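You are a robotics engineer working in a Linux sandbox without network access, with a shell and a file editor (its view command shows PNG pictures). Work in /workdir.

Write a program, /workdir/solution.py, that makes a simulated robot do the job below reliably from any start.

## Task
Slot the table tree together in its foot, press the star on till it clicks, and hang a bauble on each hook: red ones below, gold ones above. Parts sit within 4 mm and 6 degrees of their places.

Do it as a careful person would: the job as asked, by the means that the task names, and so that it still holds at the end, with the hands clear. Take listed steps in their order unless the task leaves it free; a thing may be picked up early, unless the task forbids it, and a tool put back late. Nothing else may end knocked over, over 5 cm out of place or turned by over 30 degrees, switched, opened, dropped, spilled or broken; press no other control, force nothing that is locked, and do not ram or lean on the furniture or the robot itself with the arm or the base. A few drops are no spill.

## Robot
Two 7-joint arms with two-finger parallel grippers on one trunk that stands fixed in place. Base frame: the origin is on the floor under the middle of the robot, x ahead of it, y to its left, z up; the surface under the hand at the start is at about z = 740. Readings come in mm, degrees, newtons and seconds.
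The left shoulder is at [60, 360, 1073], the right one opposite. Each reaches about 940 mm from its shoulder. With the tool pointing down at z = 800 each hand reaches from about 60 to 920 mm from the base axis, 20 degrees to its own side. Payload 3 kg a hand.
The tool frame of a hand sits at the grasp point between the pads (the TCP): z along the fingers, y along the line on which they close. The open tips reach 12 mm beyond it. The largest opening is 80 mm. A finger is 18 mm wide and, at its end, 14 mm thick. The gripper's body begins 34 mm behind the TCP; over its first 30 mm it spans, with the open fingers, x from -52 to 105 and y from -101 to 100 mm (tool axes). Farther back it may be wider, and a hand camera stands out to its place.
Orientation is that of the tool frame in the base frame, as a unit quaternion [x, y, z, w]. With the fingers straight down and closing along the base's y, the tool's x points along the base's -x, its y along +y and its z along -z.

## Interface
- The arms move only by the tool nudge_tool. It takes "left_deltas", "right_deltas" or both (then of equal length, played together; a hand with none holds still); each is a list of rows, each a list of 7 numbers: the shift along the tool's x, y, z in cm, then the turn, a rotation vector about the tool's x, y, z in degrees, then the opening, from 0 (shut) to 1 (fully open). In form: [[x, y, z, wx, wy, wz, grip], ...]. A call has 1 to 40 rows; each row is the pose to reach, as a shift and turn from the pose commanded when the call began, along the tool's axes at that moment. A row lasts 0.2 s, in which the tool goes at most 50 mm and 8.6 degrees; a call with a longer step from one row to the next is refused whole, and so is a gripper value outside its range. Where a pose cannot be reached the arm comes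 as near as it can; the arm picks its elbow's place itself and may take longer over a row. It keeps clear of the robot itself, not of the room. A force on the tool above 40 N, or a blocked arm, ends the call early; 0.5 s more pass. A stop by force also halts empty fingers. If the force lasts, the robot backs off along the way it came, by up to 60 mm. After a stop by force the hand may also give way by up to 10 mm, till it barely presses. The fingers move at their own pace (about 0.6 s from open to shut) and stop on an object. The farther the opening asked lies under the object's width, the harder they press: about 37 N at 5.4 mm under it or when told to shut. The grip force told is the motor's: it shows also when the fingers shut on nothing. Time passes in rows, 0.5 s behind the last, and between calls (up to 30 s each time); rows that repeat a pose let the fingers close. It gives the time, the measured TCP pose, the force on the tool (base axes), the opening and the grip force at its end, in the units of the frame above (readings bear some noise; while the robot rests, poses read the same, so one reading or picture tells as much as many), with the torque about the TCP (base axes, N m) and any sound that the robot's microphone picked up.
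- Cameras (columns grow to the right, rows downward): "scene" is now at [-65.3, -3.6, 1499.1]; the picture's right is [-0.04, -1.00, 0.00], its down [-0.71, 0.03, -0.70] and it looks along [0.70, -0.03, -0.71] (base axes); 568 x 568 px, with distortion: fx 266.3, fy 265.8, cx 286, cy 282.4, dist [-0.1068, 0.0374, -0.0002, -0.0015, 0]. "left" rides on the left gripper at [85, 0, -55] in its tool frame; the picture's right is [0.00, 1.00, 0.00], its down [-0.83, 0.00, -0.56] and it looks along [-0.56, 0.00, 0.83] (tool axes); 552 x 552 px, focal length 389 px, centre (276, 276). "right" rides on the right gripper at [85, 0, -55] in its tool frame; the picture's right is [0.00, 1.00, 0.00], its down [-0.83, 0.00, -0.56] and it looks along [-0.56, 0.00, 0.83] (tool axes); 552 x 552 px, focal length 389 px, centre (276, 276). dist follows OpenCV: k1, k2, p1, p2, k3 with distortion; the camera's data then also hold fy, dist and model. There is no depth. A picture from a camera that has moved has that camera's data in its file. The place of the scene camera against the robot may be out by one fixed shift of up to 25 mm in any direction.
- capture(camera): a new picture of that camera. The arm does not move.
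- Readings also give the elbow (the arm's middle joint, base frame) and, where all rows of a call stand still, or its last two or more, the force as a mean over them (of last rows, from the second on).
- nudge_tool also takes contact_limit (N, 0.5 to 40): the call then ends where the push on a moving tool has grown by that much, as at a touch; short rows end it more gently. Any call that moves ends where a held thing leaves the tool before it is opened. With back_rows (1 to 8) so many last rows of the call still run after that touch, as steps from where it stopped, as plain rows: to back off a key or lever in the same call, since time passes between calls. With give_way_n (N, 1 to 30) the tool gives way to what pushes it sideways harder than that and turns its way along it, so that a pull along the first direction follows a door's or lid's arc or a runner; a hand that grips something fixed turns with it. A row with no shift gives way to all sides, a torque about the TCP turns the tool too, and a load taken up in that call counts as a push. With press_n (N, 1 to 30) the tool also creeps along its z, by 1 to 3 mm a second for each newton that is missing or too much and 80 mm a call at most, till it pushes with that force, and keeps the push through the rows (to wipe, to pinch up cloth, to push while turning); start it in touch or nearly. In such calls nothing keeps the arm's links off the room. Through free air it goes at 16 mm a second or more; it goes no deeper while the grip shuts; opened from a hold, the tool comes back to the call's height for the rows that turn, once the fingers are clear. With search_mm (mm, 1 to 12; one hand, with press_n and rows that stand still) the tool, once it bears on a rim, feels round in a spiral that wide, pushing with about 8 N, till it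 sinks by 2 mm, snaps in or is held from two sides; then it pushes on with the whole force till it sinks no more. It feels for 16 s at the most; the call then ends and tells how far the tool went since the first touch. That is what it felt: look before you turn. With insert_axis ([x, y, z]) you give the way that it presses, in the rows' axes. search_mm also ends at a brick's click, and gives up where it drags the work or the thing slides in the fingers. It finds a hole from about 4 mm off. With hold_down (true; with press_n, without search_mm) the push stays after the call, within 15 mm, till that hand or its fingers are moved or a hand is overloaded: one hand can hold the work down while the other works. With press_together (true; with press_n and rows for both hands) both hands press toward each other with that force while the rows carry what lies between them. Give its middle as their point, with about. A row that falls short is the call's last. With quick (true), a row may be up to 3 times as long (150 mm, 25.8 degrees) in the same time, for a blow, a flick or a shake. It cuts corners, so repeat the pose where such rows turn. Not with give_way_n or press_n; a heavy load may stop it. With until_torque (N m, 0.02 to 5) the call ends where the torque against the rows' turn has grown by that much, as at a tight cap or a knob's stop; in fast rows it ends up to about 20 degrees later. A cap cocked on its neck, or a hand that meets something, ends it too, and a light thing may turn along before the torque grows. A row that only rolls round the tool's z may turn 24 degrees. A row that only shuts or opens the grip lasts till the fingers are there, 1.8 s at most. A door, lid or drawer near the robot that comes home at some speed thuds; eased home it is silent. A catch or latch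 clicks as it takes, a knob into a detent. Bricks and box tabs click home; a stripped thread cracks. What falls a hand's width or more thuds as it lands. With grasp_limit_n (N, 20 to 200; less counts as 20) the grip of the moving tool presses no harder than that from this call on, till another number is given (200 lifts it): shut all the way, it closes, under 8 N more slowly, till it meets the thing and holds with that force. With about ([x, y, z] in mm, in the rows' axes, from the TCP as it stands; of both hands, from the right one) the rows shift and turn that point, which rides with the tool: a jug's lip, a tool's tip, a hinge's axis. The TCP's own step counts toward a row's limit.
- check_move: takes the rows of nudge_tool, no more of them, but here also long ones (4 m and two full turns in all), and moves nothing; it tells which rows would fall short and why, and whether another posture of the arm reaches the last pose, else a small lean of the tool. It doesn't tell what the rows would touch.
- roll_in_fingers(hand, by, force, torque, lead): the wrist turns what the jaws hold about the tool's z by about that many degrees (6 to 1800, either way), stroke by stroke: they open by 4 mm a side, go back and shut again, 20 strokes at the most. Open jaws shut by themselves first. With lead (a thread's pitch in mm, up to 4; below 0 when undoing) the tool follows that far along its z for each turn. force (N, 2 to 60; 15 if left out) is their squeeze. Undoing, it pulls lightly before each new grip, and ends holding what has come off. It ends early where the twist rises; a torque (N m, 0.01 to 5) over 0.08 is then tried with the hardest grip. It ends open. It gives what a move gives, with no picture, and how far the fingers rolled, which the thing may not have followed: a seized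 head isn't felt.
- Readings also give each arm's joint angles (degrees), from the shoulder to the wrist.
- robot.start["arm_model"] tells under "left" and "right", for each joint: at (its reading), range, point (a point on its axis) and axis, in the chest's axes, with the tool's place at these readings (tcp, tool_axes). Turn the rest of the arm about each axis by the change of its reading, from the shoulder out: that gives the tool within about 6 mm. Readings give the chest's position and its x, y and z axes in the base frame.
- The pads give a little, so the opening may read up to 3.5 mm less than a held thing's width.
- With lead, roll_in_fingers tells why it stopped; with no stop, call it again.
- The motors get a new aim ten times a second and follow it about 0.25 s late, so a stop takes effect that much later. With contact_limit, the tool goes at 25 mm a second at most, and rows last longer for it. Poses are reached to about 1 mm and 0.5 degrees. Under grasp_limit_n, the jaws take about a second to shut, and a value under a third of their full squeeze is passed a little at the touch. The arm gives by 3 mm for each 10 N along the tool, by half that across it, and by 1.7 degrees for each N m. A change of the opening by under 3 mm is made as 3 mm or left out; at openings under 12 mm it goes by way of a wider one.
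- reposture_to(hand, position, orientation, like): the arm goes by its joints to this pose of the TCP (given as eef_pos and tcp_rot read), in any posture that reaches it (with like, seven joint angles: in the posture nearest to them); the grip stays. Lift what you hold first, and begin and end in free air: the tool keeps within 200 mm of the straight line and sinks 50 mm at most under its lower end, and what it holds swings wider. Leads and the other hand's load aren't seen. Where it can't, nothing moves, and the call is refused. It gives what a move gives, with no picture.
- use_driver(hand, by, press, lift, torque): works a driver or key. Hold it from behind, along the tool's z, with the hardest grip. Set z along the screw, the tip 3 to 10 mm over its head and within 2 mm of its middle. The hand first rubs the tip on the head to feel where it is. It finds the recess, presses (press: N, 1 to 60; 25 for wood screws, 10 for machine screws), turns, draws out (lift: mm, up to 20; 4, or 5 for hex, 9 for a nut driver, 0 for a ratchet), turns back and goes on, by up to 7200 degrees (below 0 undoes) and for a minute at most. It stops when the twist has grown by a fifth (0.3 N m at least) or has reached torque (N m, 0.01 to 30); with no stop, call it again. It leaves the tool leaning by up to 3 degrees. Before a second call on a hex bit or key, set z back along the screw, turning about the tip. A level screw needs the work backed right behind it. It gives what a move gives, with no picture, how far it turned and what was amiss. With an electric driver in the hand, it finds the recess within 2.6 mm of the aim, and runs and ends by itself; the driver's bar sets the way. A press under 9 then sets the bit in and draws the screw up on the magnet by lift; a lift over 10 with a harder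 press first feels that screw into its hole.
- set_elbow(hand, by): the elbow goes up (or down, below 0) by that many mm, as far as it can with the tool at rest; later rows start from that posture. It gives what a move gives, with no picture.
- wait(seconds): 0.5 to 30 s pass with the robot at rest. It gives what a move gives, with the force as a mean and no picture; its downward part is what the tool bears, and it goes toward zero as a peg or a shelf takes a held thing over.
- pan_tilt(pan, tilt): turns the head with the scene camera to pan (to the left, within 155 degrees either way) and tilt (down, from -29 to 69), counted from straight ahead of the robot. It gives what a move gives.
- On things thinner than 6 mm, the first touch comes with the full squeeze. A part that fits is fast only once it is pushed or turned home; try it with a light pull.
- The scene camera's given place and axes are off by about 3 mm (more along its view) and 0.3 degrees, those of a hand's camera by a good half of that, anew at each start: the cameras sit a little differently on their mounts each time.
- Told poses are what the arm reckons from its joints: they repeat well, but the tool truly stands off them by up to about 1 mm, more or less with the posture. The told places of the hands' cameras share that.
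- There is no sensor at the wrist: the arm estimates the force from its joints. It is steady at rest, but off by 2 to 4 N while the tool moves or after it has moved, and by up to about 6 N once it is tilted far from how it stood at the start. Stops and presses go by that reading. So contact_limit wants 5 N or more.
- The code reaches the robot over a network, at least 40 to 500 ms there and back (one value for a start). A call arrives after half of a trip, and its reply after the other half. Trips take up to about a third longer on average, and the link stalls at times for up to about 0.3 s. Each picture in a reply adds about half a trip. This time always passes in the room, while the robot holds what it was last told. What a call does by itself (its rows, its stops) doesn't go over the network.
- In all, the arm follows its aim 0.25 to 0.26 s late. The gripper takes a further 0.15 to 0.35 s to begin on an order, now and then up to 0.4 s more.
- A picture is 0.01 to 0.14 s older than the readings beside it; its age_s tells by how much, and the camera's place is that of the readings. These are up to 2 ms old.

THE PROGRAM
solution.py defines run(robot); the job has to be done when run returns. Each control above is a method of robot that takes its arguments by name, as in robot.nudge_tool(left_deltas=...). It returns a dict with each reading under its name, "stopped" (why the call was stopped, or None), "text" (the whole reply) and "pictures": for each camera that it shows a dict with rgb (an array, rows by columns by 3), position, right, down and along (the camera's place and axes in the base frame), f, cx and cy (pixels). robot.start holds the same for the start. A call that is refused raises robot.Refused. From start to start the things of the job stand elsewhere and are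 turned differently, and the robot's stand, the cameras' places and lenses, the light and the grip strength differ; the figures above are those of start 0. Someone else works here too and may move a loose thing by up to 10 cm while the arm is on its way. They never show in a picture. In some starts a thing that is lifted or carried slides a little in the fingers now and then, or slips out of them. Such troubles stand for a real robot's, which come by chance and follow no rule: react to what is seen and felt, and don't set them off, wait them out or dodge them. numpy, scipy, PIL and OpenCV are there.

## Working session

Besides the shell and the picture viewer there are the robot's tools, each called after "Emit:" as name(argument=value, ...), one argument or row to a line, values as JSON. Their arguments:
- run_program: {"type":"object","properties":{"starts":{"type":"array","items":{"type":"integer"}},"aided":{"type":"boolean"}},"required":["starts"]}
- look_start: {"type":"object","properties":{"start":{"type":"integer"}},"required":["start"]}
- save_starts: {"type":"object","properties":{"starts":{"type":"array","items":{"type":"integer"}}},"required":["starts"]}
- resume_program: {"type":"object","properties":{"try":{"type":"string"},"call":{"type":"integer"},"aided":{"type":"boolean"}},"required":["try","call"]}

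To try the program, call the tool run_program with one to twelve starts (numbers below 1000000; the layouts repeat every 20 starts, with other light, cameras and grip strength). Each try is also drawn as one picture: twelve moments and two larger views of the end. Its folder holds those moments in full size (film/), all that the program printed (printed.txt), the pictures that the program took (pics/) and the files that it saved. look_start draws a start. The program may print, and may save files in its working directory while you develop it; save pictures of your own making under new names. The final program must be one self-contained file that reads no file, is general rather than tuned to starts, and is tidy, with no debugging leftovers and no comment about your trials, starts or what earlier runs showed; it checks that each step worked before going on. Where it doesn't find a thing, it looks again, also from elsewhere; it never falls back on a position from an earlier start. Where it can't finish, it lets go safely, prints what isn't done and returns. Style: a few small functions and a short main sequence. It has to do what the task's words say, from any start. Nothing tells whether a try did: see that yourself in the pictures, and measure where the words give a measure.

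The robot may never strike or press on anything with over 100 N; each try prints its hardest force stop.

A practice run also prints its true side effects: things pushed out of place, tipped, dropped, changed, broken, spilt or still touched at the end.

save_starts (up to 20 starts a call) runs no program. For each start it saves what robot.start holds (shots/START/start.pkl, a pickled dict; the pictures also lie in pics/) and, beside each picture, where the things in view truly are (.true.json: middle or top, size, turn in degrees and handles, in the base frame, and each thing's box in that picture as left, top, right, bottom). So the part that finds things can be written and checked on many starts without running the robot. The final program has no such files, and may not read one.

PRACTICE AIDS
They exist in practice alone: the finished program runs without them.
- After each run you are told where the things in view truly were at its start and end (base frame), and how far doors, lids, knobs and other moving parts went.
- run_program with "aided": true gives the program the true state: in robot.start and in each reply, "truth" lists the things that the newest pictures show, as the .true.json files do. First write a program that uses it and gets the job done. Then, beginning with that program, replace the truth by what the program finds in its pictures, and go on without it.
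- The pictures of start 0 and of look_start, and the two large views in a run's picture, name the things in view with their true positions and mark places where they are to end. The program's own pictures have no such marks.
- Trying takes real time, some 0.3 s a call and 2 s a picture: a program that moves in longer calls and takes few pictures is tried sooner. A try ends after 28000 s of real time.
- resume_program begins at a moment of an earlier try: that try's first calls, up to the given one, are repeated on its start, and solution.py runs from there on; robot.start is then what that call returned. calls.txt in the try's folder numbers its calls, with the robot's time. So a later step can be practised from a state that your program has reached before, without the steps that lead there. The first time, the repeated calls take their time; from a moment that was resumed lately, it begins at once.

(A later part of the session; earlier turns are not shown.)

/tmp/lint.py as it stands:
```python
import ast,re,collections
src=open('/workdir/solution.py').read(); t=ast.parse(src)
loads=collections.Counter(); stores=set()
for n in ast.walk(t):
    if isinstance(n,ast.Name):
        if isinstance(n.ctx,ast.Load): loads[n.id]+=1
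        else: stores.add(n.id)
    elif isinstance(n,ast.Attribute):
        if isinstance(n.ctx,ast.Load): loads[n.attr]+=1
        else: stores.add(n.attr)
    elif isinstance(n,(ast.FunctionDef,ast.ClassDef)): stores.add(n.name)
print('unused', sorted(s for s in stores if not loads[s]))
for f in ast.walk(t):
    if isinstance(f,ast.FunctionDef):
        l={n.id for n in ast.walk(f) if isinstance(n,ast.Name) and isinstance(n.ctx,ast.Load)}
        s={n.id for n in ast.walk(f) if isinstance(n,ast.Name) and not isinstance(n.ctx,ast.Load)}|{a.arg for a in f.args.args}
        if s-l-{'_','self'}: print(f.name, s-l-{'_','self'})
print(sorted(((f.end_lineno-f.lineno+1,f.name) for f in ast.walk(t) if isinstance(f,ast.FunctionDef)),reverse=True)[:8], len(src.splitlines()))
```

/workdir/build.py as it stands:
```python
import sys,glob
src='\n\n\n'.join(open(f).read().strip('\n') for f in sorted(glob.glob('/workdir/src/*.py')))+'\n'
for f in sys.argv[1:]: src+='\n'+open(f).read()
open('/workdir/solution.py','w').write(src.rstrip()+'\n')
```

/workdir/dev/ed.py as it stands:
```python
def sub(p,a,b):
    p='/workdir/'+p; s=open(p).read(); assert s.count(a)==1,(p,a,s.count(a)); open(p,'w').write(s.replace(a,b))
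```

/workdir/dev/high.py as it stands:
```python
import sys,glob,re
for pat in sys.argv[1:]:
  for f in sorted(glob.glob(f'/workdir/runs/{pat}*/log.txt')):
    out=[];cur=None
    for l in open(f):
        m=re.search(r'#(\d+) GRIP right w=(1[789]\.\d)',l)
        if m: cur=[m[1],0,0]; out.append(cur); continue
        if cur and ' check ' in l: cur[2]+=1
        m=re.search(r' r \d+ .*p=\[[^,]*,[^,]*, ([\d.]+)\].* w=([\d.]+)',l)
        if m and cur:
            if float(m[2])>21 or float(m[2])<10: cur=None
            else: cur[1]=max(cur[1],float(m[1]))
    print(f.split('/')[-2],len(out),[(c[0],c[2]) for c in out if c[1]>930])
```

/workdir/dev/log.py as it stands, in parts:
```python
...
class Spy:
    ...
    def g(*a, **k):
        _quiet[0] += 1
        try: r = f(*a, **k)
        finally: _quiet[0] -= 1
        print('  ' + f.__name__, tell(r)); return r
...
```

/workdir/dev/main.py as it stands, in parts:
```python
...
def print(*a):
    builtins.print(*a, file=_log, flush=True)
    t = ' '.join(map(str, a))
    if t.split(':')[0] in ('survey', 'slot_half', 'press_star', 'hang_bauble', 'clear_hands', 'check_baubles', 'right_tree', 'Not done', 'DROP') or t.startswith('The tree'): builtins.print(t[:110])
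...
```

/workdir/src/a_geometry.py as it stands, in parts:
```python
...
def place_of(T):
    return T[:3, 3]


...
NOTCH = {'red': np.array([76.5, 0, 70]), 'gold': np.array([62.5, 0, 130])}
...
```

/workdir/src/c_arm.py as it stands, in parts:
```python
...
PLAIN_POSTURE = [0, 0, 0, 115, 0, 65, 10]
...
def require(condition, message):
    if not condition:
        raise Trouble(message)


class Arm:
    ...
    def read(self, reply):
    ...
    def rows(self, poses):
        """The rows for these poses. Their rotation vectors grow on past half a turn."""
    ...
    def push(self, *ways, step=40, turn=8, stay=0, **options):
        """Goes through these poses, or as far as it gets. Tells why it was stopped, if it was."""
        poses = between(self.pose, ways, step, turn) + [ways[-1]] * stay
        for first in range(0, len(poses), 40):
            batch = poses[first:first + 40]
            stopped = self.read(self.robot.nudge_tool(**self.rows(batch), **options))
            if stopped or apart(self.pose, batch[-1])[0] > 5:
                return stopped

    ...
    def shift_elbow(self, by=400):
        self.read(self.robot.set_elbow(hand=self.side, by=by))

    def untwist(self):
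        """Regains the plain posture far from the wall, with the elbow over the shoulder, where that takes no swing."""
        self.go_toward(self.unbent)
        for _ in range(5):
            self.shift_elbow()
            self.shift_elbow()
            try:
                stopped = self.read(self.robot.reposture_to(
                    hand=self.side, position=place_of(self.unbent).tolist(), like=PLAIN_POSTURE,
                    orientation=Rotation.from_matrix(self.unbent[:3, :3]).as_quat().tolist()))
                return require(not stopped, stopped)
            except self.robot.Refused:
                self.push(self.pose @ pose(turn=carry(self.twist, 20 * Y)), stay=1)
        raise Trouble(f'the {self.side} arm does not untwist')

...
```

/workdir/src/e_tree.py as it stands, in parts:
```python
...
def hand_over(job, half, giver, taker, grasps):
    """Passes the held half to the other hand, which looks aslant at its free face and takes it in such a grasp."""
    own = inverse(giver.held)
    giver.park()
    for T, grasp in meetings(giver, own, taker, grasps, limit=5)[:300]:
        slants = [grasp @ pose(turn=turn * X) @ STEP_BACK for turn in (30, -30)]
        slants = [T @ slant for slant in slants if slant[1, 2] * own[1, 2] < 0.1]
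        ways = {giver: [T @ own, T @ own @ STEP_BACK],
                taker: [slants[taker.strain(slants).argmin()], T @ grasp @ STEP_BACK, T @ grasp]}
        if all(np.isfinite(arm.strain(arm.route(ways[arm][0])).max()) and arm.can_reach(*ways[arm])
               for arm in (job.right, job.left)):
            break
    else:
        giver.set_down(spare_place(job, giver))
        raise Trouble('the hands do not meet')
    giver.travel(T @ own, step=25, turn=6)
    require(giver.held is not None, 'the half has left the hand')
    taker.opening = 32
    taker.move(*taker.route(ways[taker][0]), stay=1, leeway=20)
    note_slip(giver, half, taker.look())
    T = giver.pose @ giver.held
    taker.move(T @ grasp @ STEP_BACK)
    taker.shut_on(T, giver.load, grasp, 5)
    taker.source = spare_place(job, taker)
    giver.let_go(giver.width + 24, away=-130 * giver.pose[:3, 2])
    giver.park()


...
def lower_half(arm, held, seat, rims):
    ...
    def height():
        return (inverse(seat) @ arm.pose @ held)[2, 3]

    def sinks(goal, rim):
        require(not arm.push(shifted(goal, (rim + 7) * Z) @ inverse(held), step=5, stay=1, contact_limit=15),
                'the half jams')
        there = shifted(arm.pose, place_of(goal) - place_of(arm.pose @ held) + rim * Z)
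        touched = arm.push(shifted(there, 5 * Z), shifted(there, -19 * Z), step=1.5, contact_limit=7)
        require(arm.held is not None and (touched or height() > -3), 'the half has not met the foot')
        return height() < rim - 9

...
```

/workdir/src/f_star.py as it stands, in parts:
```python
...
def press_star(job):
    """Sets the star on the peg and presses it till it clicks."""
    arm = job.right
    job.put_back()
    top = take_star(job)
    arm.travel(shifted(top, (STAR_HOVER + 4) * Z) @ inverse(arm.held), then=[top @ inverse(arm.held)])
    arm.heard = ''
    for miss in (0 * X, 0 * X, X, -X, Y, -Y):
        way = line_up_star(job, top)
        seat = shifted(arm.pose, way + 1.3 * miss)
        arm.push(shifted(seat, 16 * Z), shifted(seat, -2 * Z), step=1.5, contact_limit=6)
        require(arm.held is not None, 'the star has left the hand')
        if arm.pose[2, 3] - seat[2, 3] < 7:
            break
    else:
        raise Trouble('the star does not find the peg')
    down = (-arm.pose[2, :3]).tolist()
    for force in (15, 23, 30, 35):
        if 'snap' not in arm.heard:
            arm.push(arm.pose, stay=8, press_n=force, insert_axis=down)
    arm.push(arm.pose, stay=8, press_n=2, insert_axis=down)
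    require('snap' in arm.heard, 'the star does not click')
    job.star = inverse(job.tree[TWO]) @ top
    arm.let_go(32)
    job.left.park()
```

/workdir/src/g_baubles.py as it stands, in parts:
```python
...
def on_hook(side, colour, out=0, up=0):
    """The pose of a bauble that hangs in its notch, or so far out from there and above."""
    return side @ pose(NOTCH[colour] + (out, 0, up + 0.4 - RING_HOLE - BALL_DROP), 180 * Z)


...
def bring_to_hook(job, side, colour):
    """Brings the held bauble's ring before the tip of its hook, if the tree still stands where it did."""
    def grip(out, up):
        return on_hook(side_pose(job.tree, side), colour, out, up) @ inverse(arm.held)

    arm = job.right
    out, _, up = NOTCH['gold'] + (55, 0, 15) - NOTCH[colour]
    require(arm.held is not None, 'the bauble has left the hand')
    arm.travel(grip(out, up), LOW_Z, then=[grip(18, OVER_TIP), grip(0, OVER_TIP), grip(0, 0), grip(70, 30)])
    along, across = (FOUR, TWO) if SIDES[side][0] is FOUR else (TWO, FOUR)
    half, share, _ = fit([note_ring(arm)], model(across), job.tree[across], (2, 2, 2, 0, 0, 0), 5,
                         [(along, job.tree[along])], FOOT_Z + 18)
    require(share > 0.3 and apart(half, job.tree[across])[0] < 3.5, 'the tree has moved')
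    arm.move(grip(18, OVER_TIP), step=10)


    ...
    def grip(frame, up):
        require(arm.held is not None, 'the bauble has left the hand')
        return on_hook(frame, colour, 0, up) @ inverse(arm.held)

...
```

```bash
cd /workdir && python - <<'E'
exec(open('/workdir/dev/ed.py').read())
sub('src/g_baubles.py','''    out, _, up = NOTCH['gold'] + (55, 0, 15) - NOTCH[colour]
    require(arm.held is not None, 'the bauble has left the hand')
''','''    out, _, up = NOTCH['gold'] + (55, 0, 15) - NOTCH[colour]
''')
sub('src/g_baubles.py','''    def grip(out, up):
        return on_hook(''','''    def grip(out, up):
        require(arm.held is not None, 'the bauble has left the hand')
        return on_hook(''')
E
grep -n "held" src/*.py | grep -v "is None\|is not None" | cut -c1-190
```

```text
src/c_arm.py:74:    While it carries a thing, load is that thing's model, held its pose in the tool's frame and source where it was.
src/c_arm.py:84:        self.held = self.load = self.source = None
src/c_arm.py:94:            self.held = None
src/c_arm.py:158:        """Points round the held thing, in the tool's frame."""
src/c_arm.py:235:        """A view of the hand camera with the fingers hidden, and the held thing too unless that is looked at."""
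src/c_arm.py:240:            view.hide_thing(self.load, self.pose @ self.held)
src/c_arm.py:289:        self.held, self.load, self.source = inverse(self.pose) @ thing, shapes, thing
src/c_arm.py:296:        self.held = None
src/c_arm.py:300:        """Carries the held thing as low as there is room, lowers it to this pose or a touch, and lets it go."""
src/c_arm.py:305:        T, relief = thing @ inverse(self.held), self.relief()
src/e_tree.py:75:    """Poses at which a half held in its own grasp can pass to one of these, each with that grasp: the easiest first."""
src/e_tree.py:136:    """Sees in a view of the other hand's camera how far the held half has slid and pivoted between the fingers."""
src/e_tree.py:139:    seen, share, _ = max((fit([view], [(half, arm.held)], T, (4, 3, 4, 0.5, 4, 0.5), 10) for T in guesses),
src/e_tree.py:144:    arm.held = pose(slide * (np.linalg.norm(slide) > 4), turn_of(slip) * Y) @ arm.held
src/e_tree.py:151:    return shifted(T, (TABLE_Z - carry(T, arm.cargo())[:, 2].min()) * Z) @ arm.held
src/e_tree.py:155:    """Passes the held half to the other hand, which looks aslant at its free face and takes it in such a grasp."""
src/e_tree.py:156:    own = inverse(giver.held)
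src/e_tree.py:174:    T = giver.pose @ giver.held
src/e_tree.py:186:    view = right.look_at(carry(left.pose @ left.held, 100 * Z), 340, 60, 5)
src/e_tree.py:192:    """Gets a half into the left hand by its crown, by way of the right hand if it is held otherwise."""
src/e_tree.py:194:        return any(np.all(np.less(apart(inverse(left.held), grasp), (9, 14))) for grasp in crowns)
src/e_tree.py:212:def lower_half(arm, held, seat, rims):
src/e_tree.py:213:    """Lowers the held half to its seat and lets it go. At the height of each rim it feels for the way in."""
src/e_tree.py:215:        return (inverse(seat) @ arm.pose @ held)[2, 3]
src/e_tree.py:218:        require(not arm.push(shifted(goal, (rim + 7) * Z) @ inverse(held), step=5, stay=1, contact_limit=15),
src/e_tree.py:220:        there = shifted(arm.pose, place_of(goal) - place_of(arm.pose @ held) + rim * Z)
src/e_tree.py:247:    """Looks past the held half whether the foot, or the four-hook half in it, still stands where it did."""
src/e_tree.py:271:    held = arm.held
src/e_tree.py:274:    arm.travel(shifted(seat, (rims[0] + 30) * Z) @ inverse(held), then=[seat @ inverse(held)], step=25, turn=6)
src/e_tree.py:275:    lower_half(arm, held, seat, rims)
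src/f_star.py:63:    """Sights the held star over the peg with both cameras. Gives the way from its socket to the tree's top."""
src/f_star.py:64:    right, left, held = job.right, job.left, job.right.held
src/f_star.py:66:        right.move(shifted(top, (hover + 4) * Z) @ inverse(held), shifted(top, hover * Z) @ inverse(held), stay=1)
src/f_star.py:69:        star, share, _ = fit([side], STAR_MODEL, right.pose @ held, (4, 3, 4, 0, 5, 0), 8)
src/f_star.py:71:        tilt = turn_of(inverse(right.pose @ held) @ star)[1]
src/f_star.py:75:        own_way, side_way = sight_peg(own, job.tree, right.pose @ held), sight_peg(side, job.tree, star)
src/f_star.py:79:        star = right.pose @ held @ pose(turn=tilt * (abs(tilt) > 1.5) * Y)
src/f_star.py:80:        held = right.held = inverse(right.pose) @ shifted(star, place_of(top) - way - place_of(star))
src/f_star.py:89:    arm.travel(shifted(top, (STAR_HOVER + 4) * Z) @ inverse(arm.held), then=[top @ inverse(arm.held)])
src/g_baubles.py:162:    """Sees, against the tree, how far the held bauble's ring has slid and rolled in the fingers. Gives the view."""
src/g_baubles.py:165:    ring = arm.pose @ arm.held @ inverse(centred)
src/g_baubles.py:170:    arm.held = arm.held @ inverse(centred) @ pose(place_of(slip), turn_of(slip) * X) @ centred
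src/g_baubles.py:175:    """Brings the held bauble's ring before the tip of its hook, if the tree still stands where it did."""
src/g_baubles.py:178:        return on_hook(side_pose(job.tree, side), colour, out, up) @ inverse(arm.held)
src/g_baubles.py:194:        return on_hook(frame, colour, 0, up) @ inverse(arm.held)
```

```bash
cd /workdir && python - <<'E'
exec(open('/workdir/dev/ed.py').read())
sub('src/c_arm.py','''            self.held = None
        return reply.get('stopped')
''','''            self.held = None

    def work(self, control, **arguments):
        """Works a control of the robot and checks that the load is still held. Tells why it was stopped, if it was."""
        reply, loaded = control(**arguments), self.held is not None
        self.read(reply)
        require(self.held is not None or not loaded, f'the part has slipped from the {self.side} hand')
        return reply['stopped']
''')
sub('src/c_arm.py','''self.read(self.robot.nudge_tool(**self.rows(batch), **options))''','''self.work(self.robot.nudge_tool, **self.rows(batch), **options)''')
sub('src/c_arm.py','''self.read(self.robot.set_elbow(hand=self.side, by=by))''','''self.work(self.robot.set_elbow, hand=self.side, by=by)''')
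sub('src/c_arm.py','''                stopped = self.read(self.robot.reposture_to(
                    hand=self.side, position=place_of(self.unbent).tolist(), like=PLAIN_POSTURE,
                    orientation=Rotation.from_matrix(self.unbent[:3, :3]).as_quat().tolist()))
''','''                stopped = self.work(self.robot.reposture_to, hand=self.side, like=PLAIN_POSTURE,
                                    position=place_of(self.unbent).tolist(),
                                    orientation=Rotation.from_matrix(self.unbent[:3, :3]).as_quat().tolist())
''')
sub('src/e_tree.py','''    require(giver.held is not None, 'the half has left the hand')
''','')
sub('src/e_tree.py','''require(arm.held is not None and (touched or height() > -3), 'the half has not met the foot')''','''require(touched or height() > -3, 'the half has not met the foot')''')
sub('src/f_star.py','''        require(arm.held is not None, 'the star has left the hand')
''','')
s=open('src/g_baubles.py').read()
s=s.replace("        require(arm.held is not None, 'the bauble has left the hand')\n","").replace("    require(arm.held is not None, 'the bauble has left the hand')\n","")
open('src/g_baubles.py','w').write(s)
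E
grep -n "has left\|\.read(" src/*.py dev/*.py | grep -v "open(" | cut -c1-170; cat dev/sab.py dev/plan1.py dev/plan3.py; grep -h " elbow " runs/10[245]*/log.txt | awk '{print $NF}' | sort | uniq -c
```

```text
src/c_arm.py:85:        self.read(robot.start)
src/c_arm.py:99:        self.read(reply)
src/h_main.py:91:        arm.read(reply)
dev/drops.py:9:        arm.jaws(14 if arm.width < 10 else 30); arm.held = None; arm.read(robot.wait(seconds=2))
dev/ex7.py:7:        r = robot.set_elbow(hand='right', by=400); R.read(r)
dev/sab.py:20:            self.read(self.robot.nudge_tool(**rows))
dev/t8.py:9:        for _ in range(2): arm.read(robot.set_elbow(hand=arm.side, by=400))
import os, sys
_rng = np.random.default_rng(int.from_bytes(os.urandom(4), 'little'))
SAB = dict(SAB_PLAN(_rng))   # (taker, n) -> (push number, fraction)
_push, _take, _st = Arm.push, Arm.take, {'n': {}, 'k': 0, 'plan': None}
def take(self, thing, shapes, grasp, opening, width, *a, **k):
    _take(self, thing, shapes, grasp, opening, width, *a, **k)
    who = sys._getframe(1).f_code.co_name
    if who == 'take_half': who = NAMES[shapes[0][0]]
    _st['n'][who] = _st['n'].get(who, 0) + 1
    _st['k'], _st['plan'] = 0, SAB.get((who, _st['n'][who]))
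def push(self, *ways, **kw):
    if self.held is not None and self.opening == 0 and _st['plan'] and apart(self.pose, ways[-1])[0] > 10:
        _st['k'] += 1
        if _st['k'] == _st['plan'][0]:
            poses = between(self.pose, ways, kw.get('step', 40), kw.get('turn', 8))[:36]; frac = _st['plan'][1]; _st['plan'] = None
            n = int(len(poses) * frac); poses = (poses + [poses[-1]] * 4)[:n + 4]
            rows = self.rows(poses)
            for row in rows[self.side + '_deltas'][n:]: row[6] = (self.width + 9) / 80
            T = poses[min(n + 2, len(poses) - 1)] @ self.held
            self.read(self.robot.nudge_tool(**rows))
            print(f'DROP: {self.robot.step} call {self.robot.n} from {place_of(T)}')
            self.held = None; self.opening = self.width
            _push(self, shifted(self.pose, 30 * Z), stay=2); self.jaws(0)
            return 'the held thing left the tool'
    return _push(self, *ways, **kw)
Arm.push, Arm.take = push, take
def SAB_PLAN(r):
    yield ('take_star', 1), (r.choice([1, 1, 2]), r.uniform(0.1, 1))
    for n in r.choice(6, 2, replace=False): yield ('take_bauble', n + 1), (r.choice([1, 1, 2]), r.uniform(0.1, 1))
def SAB_PLAN(r):
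    for n in r.choice(6, 2, replace=False): yield ('take_bauble', n + 1), (r.choice([1, 1, 2, 2, 3]), r.uniform(0.1, 1))
   1642 None
```

```bash
cd /workdir && python build.py && awk 'length>120' solution.py; python /tmp/lint.py; python build.py dev/log.py dev/main.py && python -c "import ast;ast.parse(open('solution.py').read())"
```

```text
unused ['_', '__init__', 'run']
[(33, 'trace'), (33, 'fit'), (29, 'guess_poses'), (26, 'spot_sheets'), (26, 'move_tree'), (25, 'hand_over'), (24, 'take_bauble'), (24, 'stand_bauble')] 1893
```

Emit:
run_program(
  starts=[1020,1023,1026,1027,1028,1030,1033,1034,1035,1037],
)

```text
start 1020: the program ran to its end; ended at 724 s after 503 calls; force stops 0; side effects: none; picture: runs/106_start1020/film.png
truly, at the start (base frame, mm): tree foot middle [730.0, -47.0, 750.0], turned -164.0 degrees; four-hook tree half middle [837.0, 201.0, 844.0], turned -131.0 degrees; two-hook tree half middle [791.0, 270.0, 850.0], turned -131.0 degrees; hanging bauble middle [489.0, -112.0, 776.0], turned -122.0 degrees; hanging bauble middle [508.0, -194.0, 776.0], turned -122.0 degrees; hanging bauble middle [457.0, -162.0, 776.0], turned -122.0 degrees; hanging bauble middle [540.0, -143.0, 776.0], turned -122.0 degrees; hanging bauble middle [426.0, -213.0, 776.0], turned -122.0 degrees; hanging bauble middle [477.0, -245.0, 776.0], turned -122.0 degrees; tree star middle [559.0, -226.0, 785.0], turned 148.0 degrees; bauble board middle [508.0, -194.0, 751.0], turned -122.0 degrees; tree board middle [818.0, 240.0, 748.0], turned -131.0 degrees
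truly, at the end (base frame, mm): tree foot middle [718.0, -33.0, 750.0], turned -165.0 degrees; four-hook tree half middle [718.0, -33.0, 846.0], turned -164.0 degrees; two-hook tree half middle [716.0, -23.0, 852.0], turned 105.0 degrees; hanging bauble middle [647.0, -54.0, 795.0], turned -163.0 degrees; hanging bauble middle [699.0, 39.0, 795.0], turned 105.0 degrees; hanging bauble middle [703.0, 25.0, 855.0], turned 105.0 degrees; hanging bauble middle [661.0, -50.0, 855.0], turned -161.0 degrees; hanging bauble middle [791.0, -12.0, 795.0], turned 16.0 degrees; hanging bauble middle [776.0, -16.0, 855.0], turned 16.0 degrees; tree star middle [718.0, -33.0, 975.0], turned 74.0 degrees; bauble board middle [509.0, -194.0, 751.0], turned -122.0 degrees
The tree is done.

start 1023: the program ran to its end; ended at 817 s after 507 calls; force stops 0; side effects: none; picture: runs/106_start1023/film.png
truly, at the start (base frame, mm): tree foot middle [754.0, 6.0, 750.0], turned -130.0 degrees; four-hook tree half middle [846.0, 214.0, 844.0], turned -116.0 degrees; two-hook tree half middle [784.0, 268.0, 850.0], turned -116.0 degrees; hanging bauble middle [422.0, -43.0, 776.0], turned -119.0 degrees; hanging bauble middle [445.0, -125.0, 776.0], turned -119.0 degrees; hanging bauble middle [393.0, -95.0, 776.0], turned -119.0 degrees; hanging bauble middle [474.0, -73.0, 776.0], turned -119.0 degrees; hanging bauble middle [363.0, -148.0, 776.0], turned -119.0 degrees; hanging bauble middle [415.0, -177.0, 776.0], turned -119.0 degrees; tree star middle [497.0, -154.0, 785.0], turned 151.0 degrees; bauble board middle [445.0, -125.0, 751.0], turned -119.0 degrees; tree board middle [818.0, 246.0, 748.0], turned -116.0 degrees
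truly, at the end (base frame, mm): tree foot middle [755.0, 4.0, 750.0], turned -146.0 degrees; four-hook tree half middle [754.0, 4.0, 846.0], turned -146.0 degrees; two-hook tree half middle [748.0, 13.0, 852.0], turned 124.0 degrees; hanging bauble middle [692.0, -39.0, 795.0], turned -146.0 degrees; hanging bauble middle [711.0, 69.0, 795.0], turned 124.0 degrees; hanging bauble middle [720.0, 56.0, 855.0], turned 124.0 degrees; hanging bauble middle [702.0, -32.0, 855.0], turned -146.0 degrees; hanging bauble middle [819.0, 48.0, 795.0], turned 34.0 degrees; hanging bauble middle [805.0, 39.0, 855.0], turned 34.0 degrees; tree star middle [754.0, 4.0, 975.0], turned 61.0 degrees; bauble board middle [445.0, -125.0, 751.0], turned -119.0 degrees
The tree is done.

start 1026: the program ran to its end; ended at 975 s after 553 calls; force stops 0; side effects: none; picture: runs/106_start1026/film.png
truly, at the start (base frame, mm): tree foot middle [709.0, -24.0, 750.0], turned -155.0 degrees; four-hook tree half middle [836.0, 122.0, 844.0], turned -165.0 degrees; two-hook tree half middle [835.0, 205.0, 850.0], turned -165.0 degrees; hanging bauble middle [515.0, -55.0, 776.0], turned -120.0 degrees; hanging bauble middle [538.0, -136.0, 776.0], turned -120.0 degrees; hanging bauble middle [486.0, -107.0, 776.0], turned -120.0 degrees; hanging bauble middle [567.0, -84.0, 776.0], turned -120.0 degrees; hanging bauble middle [456.0, -159.0, 776.0], turned -120.0 degrees; hanging bauble middle [508.0, -189.0, 776.0], turned -120.0 degrees; tree star middle [590.0, -166.0, 785.0], turned 150.0 degrees; bauble board middle [538.0, -136.0, 751.0], turned -120.0 degrees; tree board middle [840.0, 165.0, 748.0], turned -165.0 degrees
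truly, at the end (base frame, mm): tree foot middle [708.0, -25.0, 750.0], turned -151.0 degrees; four-hook tree half middle [708.0, -25.0, 846.0], turned -151.0 degrees; two-hook tree half middle [703.0, -16.0, 852.0], turned 118.0 degrees; hanging bauble middle [640.0, -63.0, 795.0], turned -150.0 degrees; hanging bauble middle [671.0, 44.0, 795.0], turned 118.0 degrees; hanging bauble middle [678.0, 31.0, 855.0], turned 118.0 degrees; hanging bauble middle [651.0, -57.0, 855.0], turned -151.0 degrees; hanging bauble middle [773.0, 10.0, 795.0], turned 29.0 degrees; hanging bauble middle [764.0, 6.0, 855.0], turned 29.0 degrees; tree star middle [707.0, -25.0, 975.0], turned 80.0 degrees; bauble board middle [537.0, -136.0, 751.0], turned -120.0 degrees
The tree is done.

start 1027: the program ran to its end; ended at 938 s after 672 calls; force stops 0; side effects: none; picture: runs/106_start1027/film.png
truly, at the start (base frame, mm): tree foot middle [677.0, 5.0, 750.0], turned -114.0 degrees; four-hook tree half middle [930.0, 74.0, 844.0], turned -146.0 degrees; two-hook tree half middle [904.0, 152.0, 850.0], turned -146.0 degrees; hanging bauble middle [525.0, -77.0, 776.0], turned -118.0 degrees; hanging bauble middle [549.0, -158.0, 776.0], turned -118.0 degrees; hanging bauble middle [496.0, -130.0, 776.0], turned -118.0 degrees; hanging bauble middle [578.0, -105.0, 776.0], turned -118.0 degrees; hanging bauble middle [468.0, -182.0, 776.0], turned -118.0 degrees; hanging bauble middle [521.0, -211.0, 776.0], turned -118.0 degrees; tree star middle [602.0, -186.0, 785.0], turned 152.0 degrees; bauble board middle [549.0, -158.0, 751.0], turned -118.0 degrees
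truly, at the end (base frame, mm): tree foot middle [673.0, 5.0, 750.0], turned -117.0 degrees; four-hook tree half middle [673.0, 5.0, 846.0], turned -118.0 degrees; two-hook tree half middle [663.0, 10.0, 852.0], turned 154.0 degrees; hanging bauble middle [637.0, -63.0, 795.0], turned -118.0 degrees; hanging bauble middle [603.0, 40.0, 795.0], turned 154.0 degrees; hanging bauble middle [618.0, 32.0, 855.0], turned 154.0 degrees; hanging bauble middle [644.0, -50.0, 855.0], turned 62.0 degrees; hanging bauble middle [710.0, 74.0, 795.0], turned 62.0 degrees; hanging bauble middle [703.0, 62.0, 855.0], turned 62.0 degrees; tree star middle [673.0, 5.0, 975.0], turned 79.0 degrees; bauble board middle [549.0, -158.0, 751.0], turned -118.0 degrees
hang_bauble: the part has slipped from the right hand
hang_bauble: the bauble is no longer where it was seen
The tree is done.

start 1028: the program ran to its end; ended at 873 s after 531 calls; force stops 0; side effects: none; picture: runs/106_start1028/film.png
truly, at the start (base frame, mm): tree foot middle [713.0, -28.0, 750.0], turned -129.0 degrees; four-hook tree half middle [886.0, 95.0, 844.0], turned -146.0 degrees; two-hook tree half middle [859.0, 173.0, 850.0], turned -146.0 degrees; hanging bauble middle [422.0, -13.0, 776.0], turned -133.0 degrees; hanging bauble middle [426.0, -98.0, 776.0], turned -133.0 degrees; hanging bauble middle [382.0, -57.0, 776.0], turned -133.0 degrees; hanging bauble middle [466.0, -54.0, 776.0], turned -133.0 degrees; hanging bauble middle [341.0, -101.0, 776.0], turned -133.0 degrees; hanging bauble middle [385.0, -142.0, 776.0], turned -133.0 degrees; tree star middle [470.0, -138.0, 785.0], turned 137.0 degrees; bauble board middle [426.0, -98.0, 751.0], turned -133.0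 degrees; tree board middle [877.0, 137.0, 748.0], turned -146.0 degrees
truly, at the end (base frame, mm): tree foot middle [713.0, -31.0, 750.0], turned -131.0 degrees; four-hook tree half middle [713.0, -31.0, 846.0], turned -131.0 degrees; two-hook tree half middle [705.0, -24.0, 852.0], turned 140.0 degrees; hanging bauble middle [664.0, -88.0, 795.0], turned -131.0 degrees; hanging bauble middle [655.0, 16.0, 796.0], turned 140.0 degrees; hanging bauble middle [666.0, 8.0, 855.0], turned 141.0 degrees; hanging bauble middle [673.0, -77.0, 855.0], turned -131.0 degrees; hanging bauble middle [763.0, 26.0, 795.0], turned 49.0 degrees; hanging bauble middle [755.0, 17.0, 855.0], turned 49.0 degrees; tree star middle [713.0, -31.0, 975.0], turned 75.0 degrees; bauble board middle [426.0, -98.0, 751.0], turned -133.0 degrees
The tree is done.

start 1030: the program ran to its end; ended at 774 s after 529 calls; force stops 0; side effects: none; picture: runs/106_start1030/film.png
truly, at the start (base frame, mm): tree foot middle [728.0, -25.0, 750.0], turned -120.0 degrees; four-hook tree half middle [843.0, 180.0, 844.0], turned -138.0 degrees; two-hook tree half middle [806.0, 254.0, 850.0], turned -138.0 degrees; hanging bauble middle [451.0, -23.0, 776.0], turned -142.0 degrees; hanging bauble middle [440.0, -107.0, 776.0], turned -142.0 degrees; hanging bauble middle [403.0, -59.0, 776.0], turned -142.0 degrees; hanging bauble middle [488.0, -70.0, 776.0], turned -142.0 degrees; hanging bauble middle [356.0, -96.0, 776.0], turned -142.0 degrees; hanging bauble middle [393.0, -143.0, 776.0], turned -142.0 degrees; tree star middle [477.0, -154.0, 785.0], turned 128.0 degrees; bauble board middle [440.0, -107.0, 751.0], turned -142.0 degrees
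truly, at the end (base frame, mm): tree foot middle [729.0, -22.0, 750.0], turned -122.0 degrees; four-hook tree half middle [729.0, -22.0, 846.0], turned -123.0 degrees; two-hook tree half middle [720.0, -16.0, 852.0], turned 149.0 degrees; hanging bauble middle [689.0, -86.0, 795.0], turned -123.0 degrees; hanging bauble middle [665.0, 17.0, 795.0], turned 149.0 degrees; hanging bauble middle [676.0, 10.0, 855.0], turned 149.0 degrees; hanging bauble middle [696.0, -74.0, 855.0], turned -123.0 degrees; hanging bauble middle [769.0, 40.0, 795.0], turned 57.0 degrees; hanging bauble middle [762.0, 30.0, 855.0], turned 57.0 degrees; tree star middle [729.0, -22.0, 975.0], turned 75.0 degrees; bauble board middle [440.0, -107.0, 751.0], turned -142.0 degrees
The tree is done.

start 1033: the program ran to its end; ended at 822 s after 515 calls; force stops 0; side effects: none; picture: runs/106_start1033/film.png
truly, at the start (base frame, mm): tree foot middle [679.0, -4.0, 750.0], turned -113.0 degrees; four-hook tree half middle [840.0, 128.0, 844.0], turned -161.0 degrees; two-hook tree half middle [834.0, 210.0, 850.0], turned -161.0 degrees; hanging bauble middle [484.0, -47.0, 776.0], turned -115.0 degrees; hanging bauble middle [512.0, -127.0, 776.0], turned -115.0 degrees; hanging bauble middle [458.0, -102.0, 776.0], turned -115.0 degrees; hanging bauble middle [538.0, -73.0, 776.0], turned -115.0 degrees; hanging bauble middle [432.0, -156.0, 776.0], turned -115.0 degrees; hanging bauble middle [487.0, -182.0, 776.0], turned -115.0 degrees; tree star middle [567.0, -153.0, 785.0], turned 155.0 degrees; tree board middle [842.0, 171.0, 748.0], turned -161.0 degrees; bauble board middle [512.0, -127.0, 751.0], turned -115.0 degrees
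truly, at the end (base frame, mm): tree foot middle [677.0, -3.0, 750.0], turned -114.0 degrees; four-hook tree half middle [677.0, -3.0, 846.0], turned -115.0 degrees; two-hook tree half middle [667.0, 2.0, 852.0], turned 156.0 degrees; hanging bauble middle [646.0, -71.0, 795.0], turned -115.0 degrees; hanging bauble middle [606.0, 28.0, 795.0], turned 156.0 degrees; hanging bauble middle [618.0, 23.0, 855.0], turned 156.0 degrees; hanging bauble middle [652.0, -60.0, 855.0], turned -115.0 degrees; hanging bauble middle [710.0, 69.0, 795.0], turned 65.0 degrees; hanging bauble middle [703.0, 54.0, 855.0], turned 65.0 degrees; tree star middle [677.0, -2.0, 975.0], turned 79.0 degrees; bauble board middle [512.0, -127.0, 751.0], turned -115.0 degrees
The tree is done.

start 1034: the program ran to its end; ended at 862 s after 583 calls; force stops 0; side effects: none; picture: runs/106_start1034/film.png
truly, at the start (base frame, mm): tree foot middle [723.0, -13.0, 750.0], turned -137.0 degrees; four-hook tree half middle [851.0, 168.0, 844.0], turned -100.0 degrees; two-hook tree half middle [776.0, 202.0, 850.0], turned -100.0 degrees; hanging bauble middle [553.0, -22.0, 776.0], turned -145.0 degrees; hanging bauble middle [538.0, -106.0, 776.0], turned -145.0 degrees; hanging bauble middle [504.0, -57.0, 776.0], turned -145.0 degrees; hanging bauble middle [587.0, -71.0, 776.0], turned -145.0 degrees; hanging bauble middle [455.0, -92.0, 776.0], turned -145.0 degrees; hanging bauble middle [489.0, -141.0, 776.0], turned -145.0 degrees; tree star middle [573.0, -155.0, 785.0], turned 125.0 degrees; bauble board middle [538.0, -106.0, 751.0], turned -145.0 degrees; tree board middle [814.0, 190.0, 748.0], turned -100.0 degrees
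truly, at the end (base frame, mm): tree foot middle [729.0, -11.0, 750.0], turned -141.0 degrees; four-hook tree half middle [729.0, -11.0, 846.0], turned -141.0 degrees; two-hook tree half middle [723.0, -2.0, 852.0], turned 128.0 degrees; hanging bauble middle [670.0, -59.0, 795.0], turned -140.0 degrees; hanging bauble middle [683.0, 47.0, 795.0], turned 128.0 degrees; hanging bauble middle [692.0, 36.0, 855.0], turned 128.0 degrees; hanging bauble middle [682.0, -49.0, 855.0], turned -141.0 degrees; hanging bauble middle [788.0, 36.0, 795.0], turned 39.0 degrees; hanging bauble middle [777.0, 27.0, 855.0], turned 39.0 degrees; tree star middle [729.0, -11.0, 975.0], turned 72.0 degrees; bauble board middle [539.0, -106.0, 751.0], turned -145.0 degrees
The tree is done.

start 1035: the program ran to its end; ended at 967 s after 520 calls; force stops 0; side effects: none; picture: runs/106_start1035/film.png
truly, at the start (base frame, mm): tree foot middle [741.0, 5.0, 750.0], turned -133.0 degrees; four-hook tree half middle [865.0, 196.0, 844.0], turned -105.0 degrees; two-hook tree half middle [793.0, 238.0, 850.0], turned -105.0 degrees; hanging bauble middle [565.0, -89.0, 776.0], turned -172.0 degrees; hanging bauble middle [514.0, -157.0, 776.0], turned -172.0 degrees; hanging bauble middle [506.0, -98.0, 776.0], turned -172.0 degrees; hanging bauble middle [574.0, -148.0, 776.0], turned -172.0 degrees; hanging bauble middle [446.0, -107.0, 776.0], turned -172.0 degrees; hanging bauble middle [455.0, -166.0, 776.0], turned -172.0 degrees; tree star middle [523.0, -217.0, 785.0], turned 98.0 degrees; bauble board middle [514.0, -157.0, 751.0], turned -172.0 degrees; tree board middle [831.0, 222.0, 748.0], turned -105.0 degrees
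truly, at the end (base frame, mm): tree foot middle [743.0, 9.0, 750.0], turned -147.0 degrees; four-hook tree half middle [743.0, 8.0, 846.0], turned -147.0 degrees; two-hook tree half middle [737.0, 18.0, 852.0], turned 122.0 degrees; hanging bauble middle [679.0, -33.0, 795.0], turned -147.0 degrees; hanging bauble middle [702.0, 72.0, 795.0], turned 122.0 degrees; hanging bauble middle [710.0, 60.0, 855.0], turned 122.0 degrees; hanging bauble middle [691.0, -25.0, 855.0], turned -147.0 degrees; hanging bauble middle [807.0, 50.0, 795.0], turned 33.0 degrees; hanging bauble middle [795.0, 42.0, 855.0], turned 33.0 degrees; tree star middle [743.0, 9.0, 975.0], turned 63.0 degrees; bauble board middle [514.0, -158.0, 751.0], turned -172.0 degrees
The tree is done.

start 1037: the program ran to its end; ended at 945 s after 519 calls; force stops 0; side effects: none; picture: runs/106_start1037/film.png
truly, at the start (base frame, mm): tree foot middle [719.0, -28.0, 750.0], turned -116.0 degrees; four-hook tree half middle [836.0, 115.0, 844.0], turned -135.0 degrees; two-hook tree half middle [794.0, 187.0, 850.0], turned -135.0 degrees; hanging bauble middle [564.0, -138.0, 776.0], turned -149.0 degrees; hanging bauble middle [544.0, -220.0, 776.0], turned -149.0 degrees; hanging bauble middle [513.0, -169.0, 776.0], turned -149.0 degrees; hanging bauble middle [595.0, -189.0, 776.0], turned -149.0 degrees; hanging bauble middle [461.0, -200.0, 776.0], turned -149.0 degrees; hanging bauble middle [493.0, -251.0, 776.0], turned -149.0 degrees; tree star middle [575.0, -272.0, 785.0], turned 121.0 degrees; tree board middle [819.0, 155.0, 748.0], turned -135.0 degrees; bauble board middle [544.0, -220.0, 751.0], turned -149.0 degrees
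truly, at the end (base frame, mm): tree foot middle [720.0, -29.0, 750.0], turned -117.0 degrees; four-hook tree half middle [720.0, -30.0, 846.0], turned -117.0 degrees; two-hook tree half middle [711.0, -25.0, 852.0], turned 153.0 degrees; hanging bauble middle [686.0, -95.0, 795.0], turned -117.0 degrees; hanging bauble middle [654.0, 4.0, 795.0], turned 153.0 degrees; hanging bauble middle [666.0, -2.0, 855.0], turned 153.0 degrees; hanging bauble middle [692.0, -83.0, 855.0], turned -117.0 degrees; hanging bauble middle [754.0, 37.0, 795.0], turned 63.0 degrees; hanging bauble middle [748.0, 25.0, 855.0], turned 63.0 degrees; tree star middle [720.0, -29.0, 975.0], turned 75.0 degrees; bauble board middle [544.0, -220.0, 751.0], turned -149.0 degrees
The tree is done.
```

```bash
cd /workdir && python dev/high.py 106; grep -h "hardest\|force" runs/106_start1020/printed.txt | head; grep -ho "hardest press of base[^|]*" runs/106*/log.txt | sort | uniq -c | head; grep -h "heard" runs/106*/log.txt | sed 's/.*heard/heard/' | cut -c1-60 | sort | uniq -c | sort -rn | head
```

```text
106_start1020 6 []
106_start1023 6 []
106_start1026 8 []
106_start1027 9 []
106_start1028 6 []
106_start1030 6 []
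106_start1033 6 []
106_start1034 8 []
106_start1035 6 []
106_start1037 6 []
      9 heard: snap
      1 heard: snap | stopped in row 16 (right hand): the force on t
```

View /workdir/runs/106_start1027/film.png

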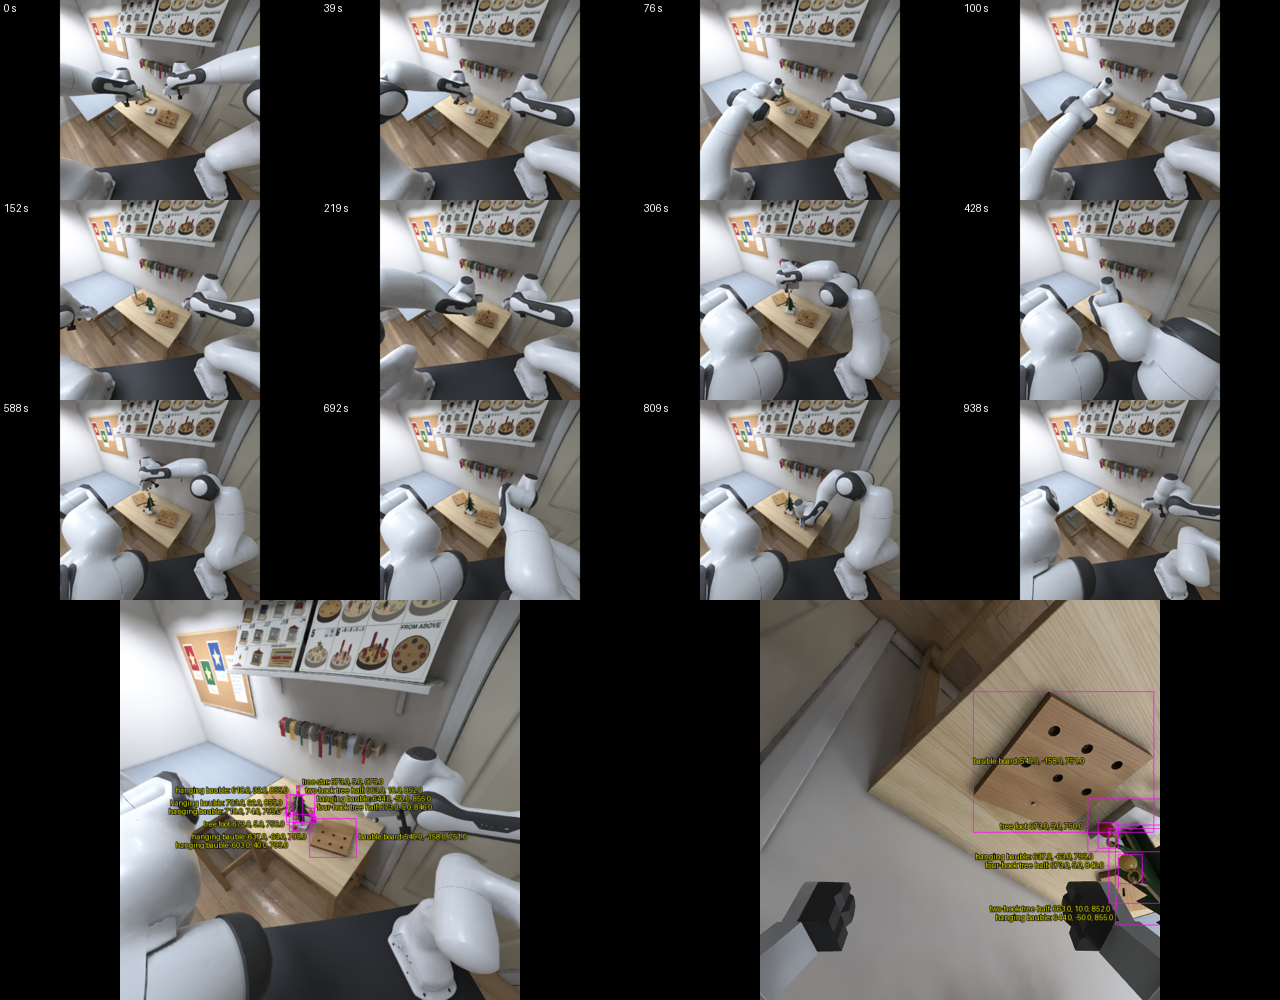

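```bash
cd /workdir && cat > dev/fell.py <<'E'
import glob,re,numpy as np
def balls(l): return [(m[1],np.array([float(x) for x in m[2].split()]),int(m[3])) for m in re.finditer(r'([rg])\[([^]]*)\]y-?\d+t(\d+)',l)]
for f in sorted(glob.glob('/workdir/runs/*/log.txt')):
    L=open(f).read().splitlines(); g=None; before=[]
    for i,l in enumerate(L):
        m=re.search(r'GRIP (\w+) w=([\d.]+) t=([\d.]+) p=\[(.*)\]',l)
        if m and float(m[2])>1: g=m
        if 'spot_baubles' in l: before=(before+[balls(l)])[-2:]
        nat='held thing left' in l and l.startswith('  #')
        if (nat or l.startswith('DROP: hang')) and g and 17<float(g[2])<26:
            q=np.array([float(x) for x in g[4].split(',')])
            if nat:
                m=re.search(r'p=\[([^]]*)\]',l); p=np.array([float(x) for x in m[1].split(',')])
            else: p=np.array([float(x) for x in re.search(r'\[([^]]*)\]',l)[1].split()])+(0,0,28)
            nxt=next((balls(k) for k in L[i:i+150] if 'spot_baubles' in k),None)
            if nxt is None: continue
            new=[b for b in nxt if b[2]>15 or not any(np.linalg.norm(b[1]-c[1])<5 for B in before for c in B)]
            thud=any('thud' in k for k in L[i:i+6])
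            print(f.split('/')[-2][:14].ljust(14),'nat' if nat else 'sab','w',g[2],'dz %.0f dxy %.0f'%(p[2]-q[2],np.hypot(*(p-q)[:2])),[(round(np.hypot(*(b[1]-p)[:2])),round(b[1][2]),b[2]) for b in new],'THUD' if thud else '')
E
python dev/fell.py | sort -k8,8n | cut -c1-120
```

```text
032_start26    nat w 18.5 dz 60 dxy 0 [] 
032_start26    nat w 18.5 dz 60 dxy 0 [] 
034_start39    nat w 18.8 dz 60 dxy 0 [] 
042_start21    nat w 18.8 dz 60 dxy 0 [] 
065_start29    nat w 18.6 dz 45 dxy 0 [] 
034_start35    nat w 18.7 dz 60 dxy 1 [] 
042_start21    nat w 18.5 dz 58 dxy 1 [(37, 770, 109)] 
067_start36    sab w 18.5 dz 94 dxy 1 [(58, 762, 107), (79, 754, 99)] 
039_start23    sab w 18.6 dz 10 dxy 3 [] THUD
042_start20    sab w 18.5 dz 47 dxy 3 [(32, 768, 107)] 
050_start22    sab w 18.6 dz 47 dxy 3 [(36, 770, 105)] 
057_start27    sab w 18.6 dz 34 dxy 3 [] 
062_start21    sab w 18.5 dz 60 dxy 3 [(18, 769, 40)] 
062_start24    sab w 18.4 dz 46 dxy 3 [(23, 768, 97), (178, 754, 94)] 
062_start29    sab w 18.6 dz 60 dxy 3 [(167, 768, 129)] 
067_start32    sab w 18.5 dz 34 dxy 3 [] 
042_start21    sab w 18.5 dz 34 dxy 4 [(9, 770, 49)] 
042_start21    sab w 18.8 dz 47 dxy 4 [] 
042_start23    sab w 18.6 dz 47 dxy 4 [(114, 769, 147), (0, 767, 17)] 
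042_start24    sab w 18.6 dz 60 dxy 4 [(26, 768, 101)] 
050_start25    sab w 18.7 dz 60 dxy 4 [(44, 769, 78)] 
057_start21    sab w 18.5 dz 60 dxy 4 [] THUD
057_start26    sab w 18.7 dz 33 dxy 4 [(59, 768, 100), (42, 768, 102)] 
057_start27    sab w 18.6 dz 60 dxy 4 [(105, 753, 110)] 
062_start27    sab w 18.6 dz 60 dxy 4 [(125, 755, 80), (21, 770, 80)] 
067_start30    sab w 18.5 dz 60 dxy 4 [] 
067_start34    sab w 18.7 dz 46 dxy 4 [(35, 769, 78)] 
042_start24    sab w 18.6 dz 60 dxy 5 [(27, 769, 89), (62, 769, 101)] 
062_start25    sab w 18.7 dz 46 dxy 5 [(39, 768, 102)] 
057_start21    sab w 18.8 dz 47 dxy 7 [(14, 769, 90), (61, 766, 82)] 
062_start21    sab w 18.5 dz 61 dxy 8 [] THUD
042_start23    sab w 18.6 dz 60 dxy 9 [(41, 769, 147)] 
050_start20    sab w 18.2 dz 49 dxy 11 [(1, 766, 48)] 
042_start20    sab w 18.5 dz 65 dxy 16 [] 
057_start29    nat w 24.6 dz 290 dxy 34 [(298, 756, 88)] THUD
067_start35    nat w 24.4 dz 96 dxy 56 [(191, 755, 99)] 
039_start22    sab w 18.6 dz 82 dxy 63 [(79, 769, 109)] 
049_start31    nat w 24.3 dz 98 dxy 74 [(90, 753, 113)] 
081_start110   nat w 18.5 dz 80 dxy 74 [(71, 766, 104)] 
039_start23    sab w 18.6 dz 81 dxy 75 [(1, 769, 1)] 
057_start29    nat w 24.6 dz 96 dxy 78 [] 
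062_start27    nat w 18.6 dz 85 dxy 80 [(11, 770, 106)] 
094_start412   nat w 18.5 dz 95 dxy 80 [] THUD
057_start21    nat w 18.8 dz 86 dxy 84 [(51, 769, 108)] 
067_start36    sab w 18.5 dz 94 dxy 85 [(27, 753, 99)] 
057_start26    nat w 18.7 dz 87 dxy 92 [(19, 768, 110), (33, 756, 52)] 
050_start22    nat w 18.6 dz 88 dxy 95 [(131, 768, 111)] THUD
057_start21    nat w 18.5 dz 89 dxy 95 [(102, 757, 113)] 
057_start29    nat w 18.6 dz 88 dxy 97 [(16, 769, 108)] 
067_start31    sab w 18.6 dz 95 dxy 100 [(25, 754, 50), (94, 753, 99)] 
067_start32    sab w 18.4 dz 91 dxy 102 [] 
067_start35    sab w 18.7 dz 95 dxy 107 [(45, 755, 109)] 
050_start25    sab w 18.7 dz 83 dxy 109 [(126, 770, 114)] 
057_start26    sab w 18.5 dz 89 dxy 112 [(24, 768, 110)] 
067_start35    sab w 18.7 dz 89 dxy 119 [(36, 770, 110)] 
062_start33    sab w 18.8 dz 94 dxy 129 [(39, 755, 99), (25, 770, 109)] 
050_start24    sab w 18.4 dz 92 dxy 130 [(19, 754, 111), (54, 769, 110)] 
050_start22    sab w 18.6 dz 94 dxy 136 [(165, 768, 111)] THUD
057_start27    nat w 24.6 dz 278 dxy 136 [(78, 754, 78)] THUD
057_start28    sab w 18.4 dz 94 dxy 144 [(107, 754, 99), (2, 753, 2)] 
050_start24    sab w 18.4 dz 94 dxy 145 [(45, 753, 56), (47, 754, 57), (29, 765, 52), (83, 768, 112)] 
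057_start22    sab w 18.3 dz 88 dxy 149 [(50, 768, 78)] 
057_start22    sab w 18.6 dz 24 dxy 153 [(215, 766, 84), (1, 754, 2)] 
067_start34    sab w 18.7 dz 96 dxy 153 [(5, 769, 106)] 
050_start20    sab w 18.5 dz 94 dxy 155 [(45, 754, 109)] 
039_start22    sab w 18.6 dz 89 dxy 160 [] THUD
062_start24    sab w 18.6 dz 95 dxy 163 [(39, 754, 93)] 
057_start29    sab w 18.6 dz 94 dxy 173 [(18, 757, 103)] 
038_start38    nat w 18.2 dz 70 dxy 179 [] THUD
062_start33    sab w 18.5 dz 94 dxy 181 [(45, 755, 77)] 
050_start23    sab w 18.6 dz 91 dxy 185 [(55, 757, 110)] 
067_start30    sab w 18.5 dz 90 dxy 186 [(84, 766, 129)] 
062_start27    sab w 18.6 dz 94 dxy 189 [(8, 754, 80)] 
062_start29    sab w 18.6 dz 95 dxy 195 [(3, 756, 2)] 
062_start25    sab w 18.5 dz 92 dxy 227 [(32, 757, 109)] 
057_start28    sab w 18.6 dz 94 dxy 232 [(110, 754, 99)] 
067_start31    sab w 18.6 dz 85 dxy 256 [(122, 754, 100)] 
057_start29    sab w 18.6 dz 27 dxy 269 [(6, 757, 4)] 
050_start23    sab w 18.6 dz 26 dxy 327 [] Traceback (most recent call last):
  File "/workdir/dev/fell.py", line 13, in <module>
    m=re.search(r'p=\[([^]]*)\]',l); p=np.array([float(x) for x in m[1].split(',')])
                                                                   ~^^^
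TypeError: 'NoneType' object is not subscriptable
```

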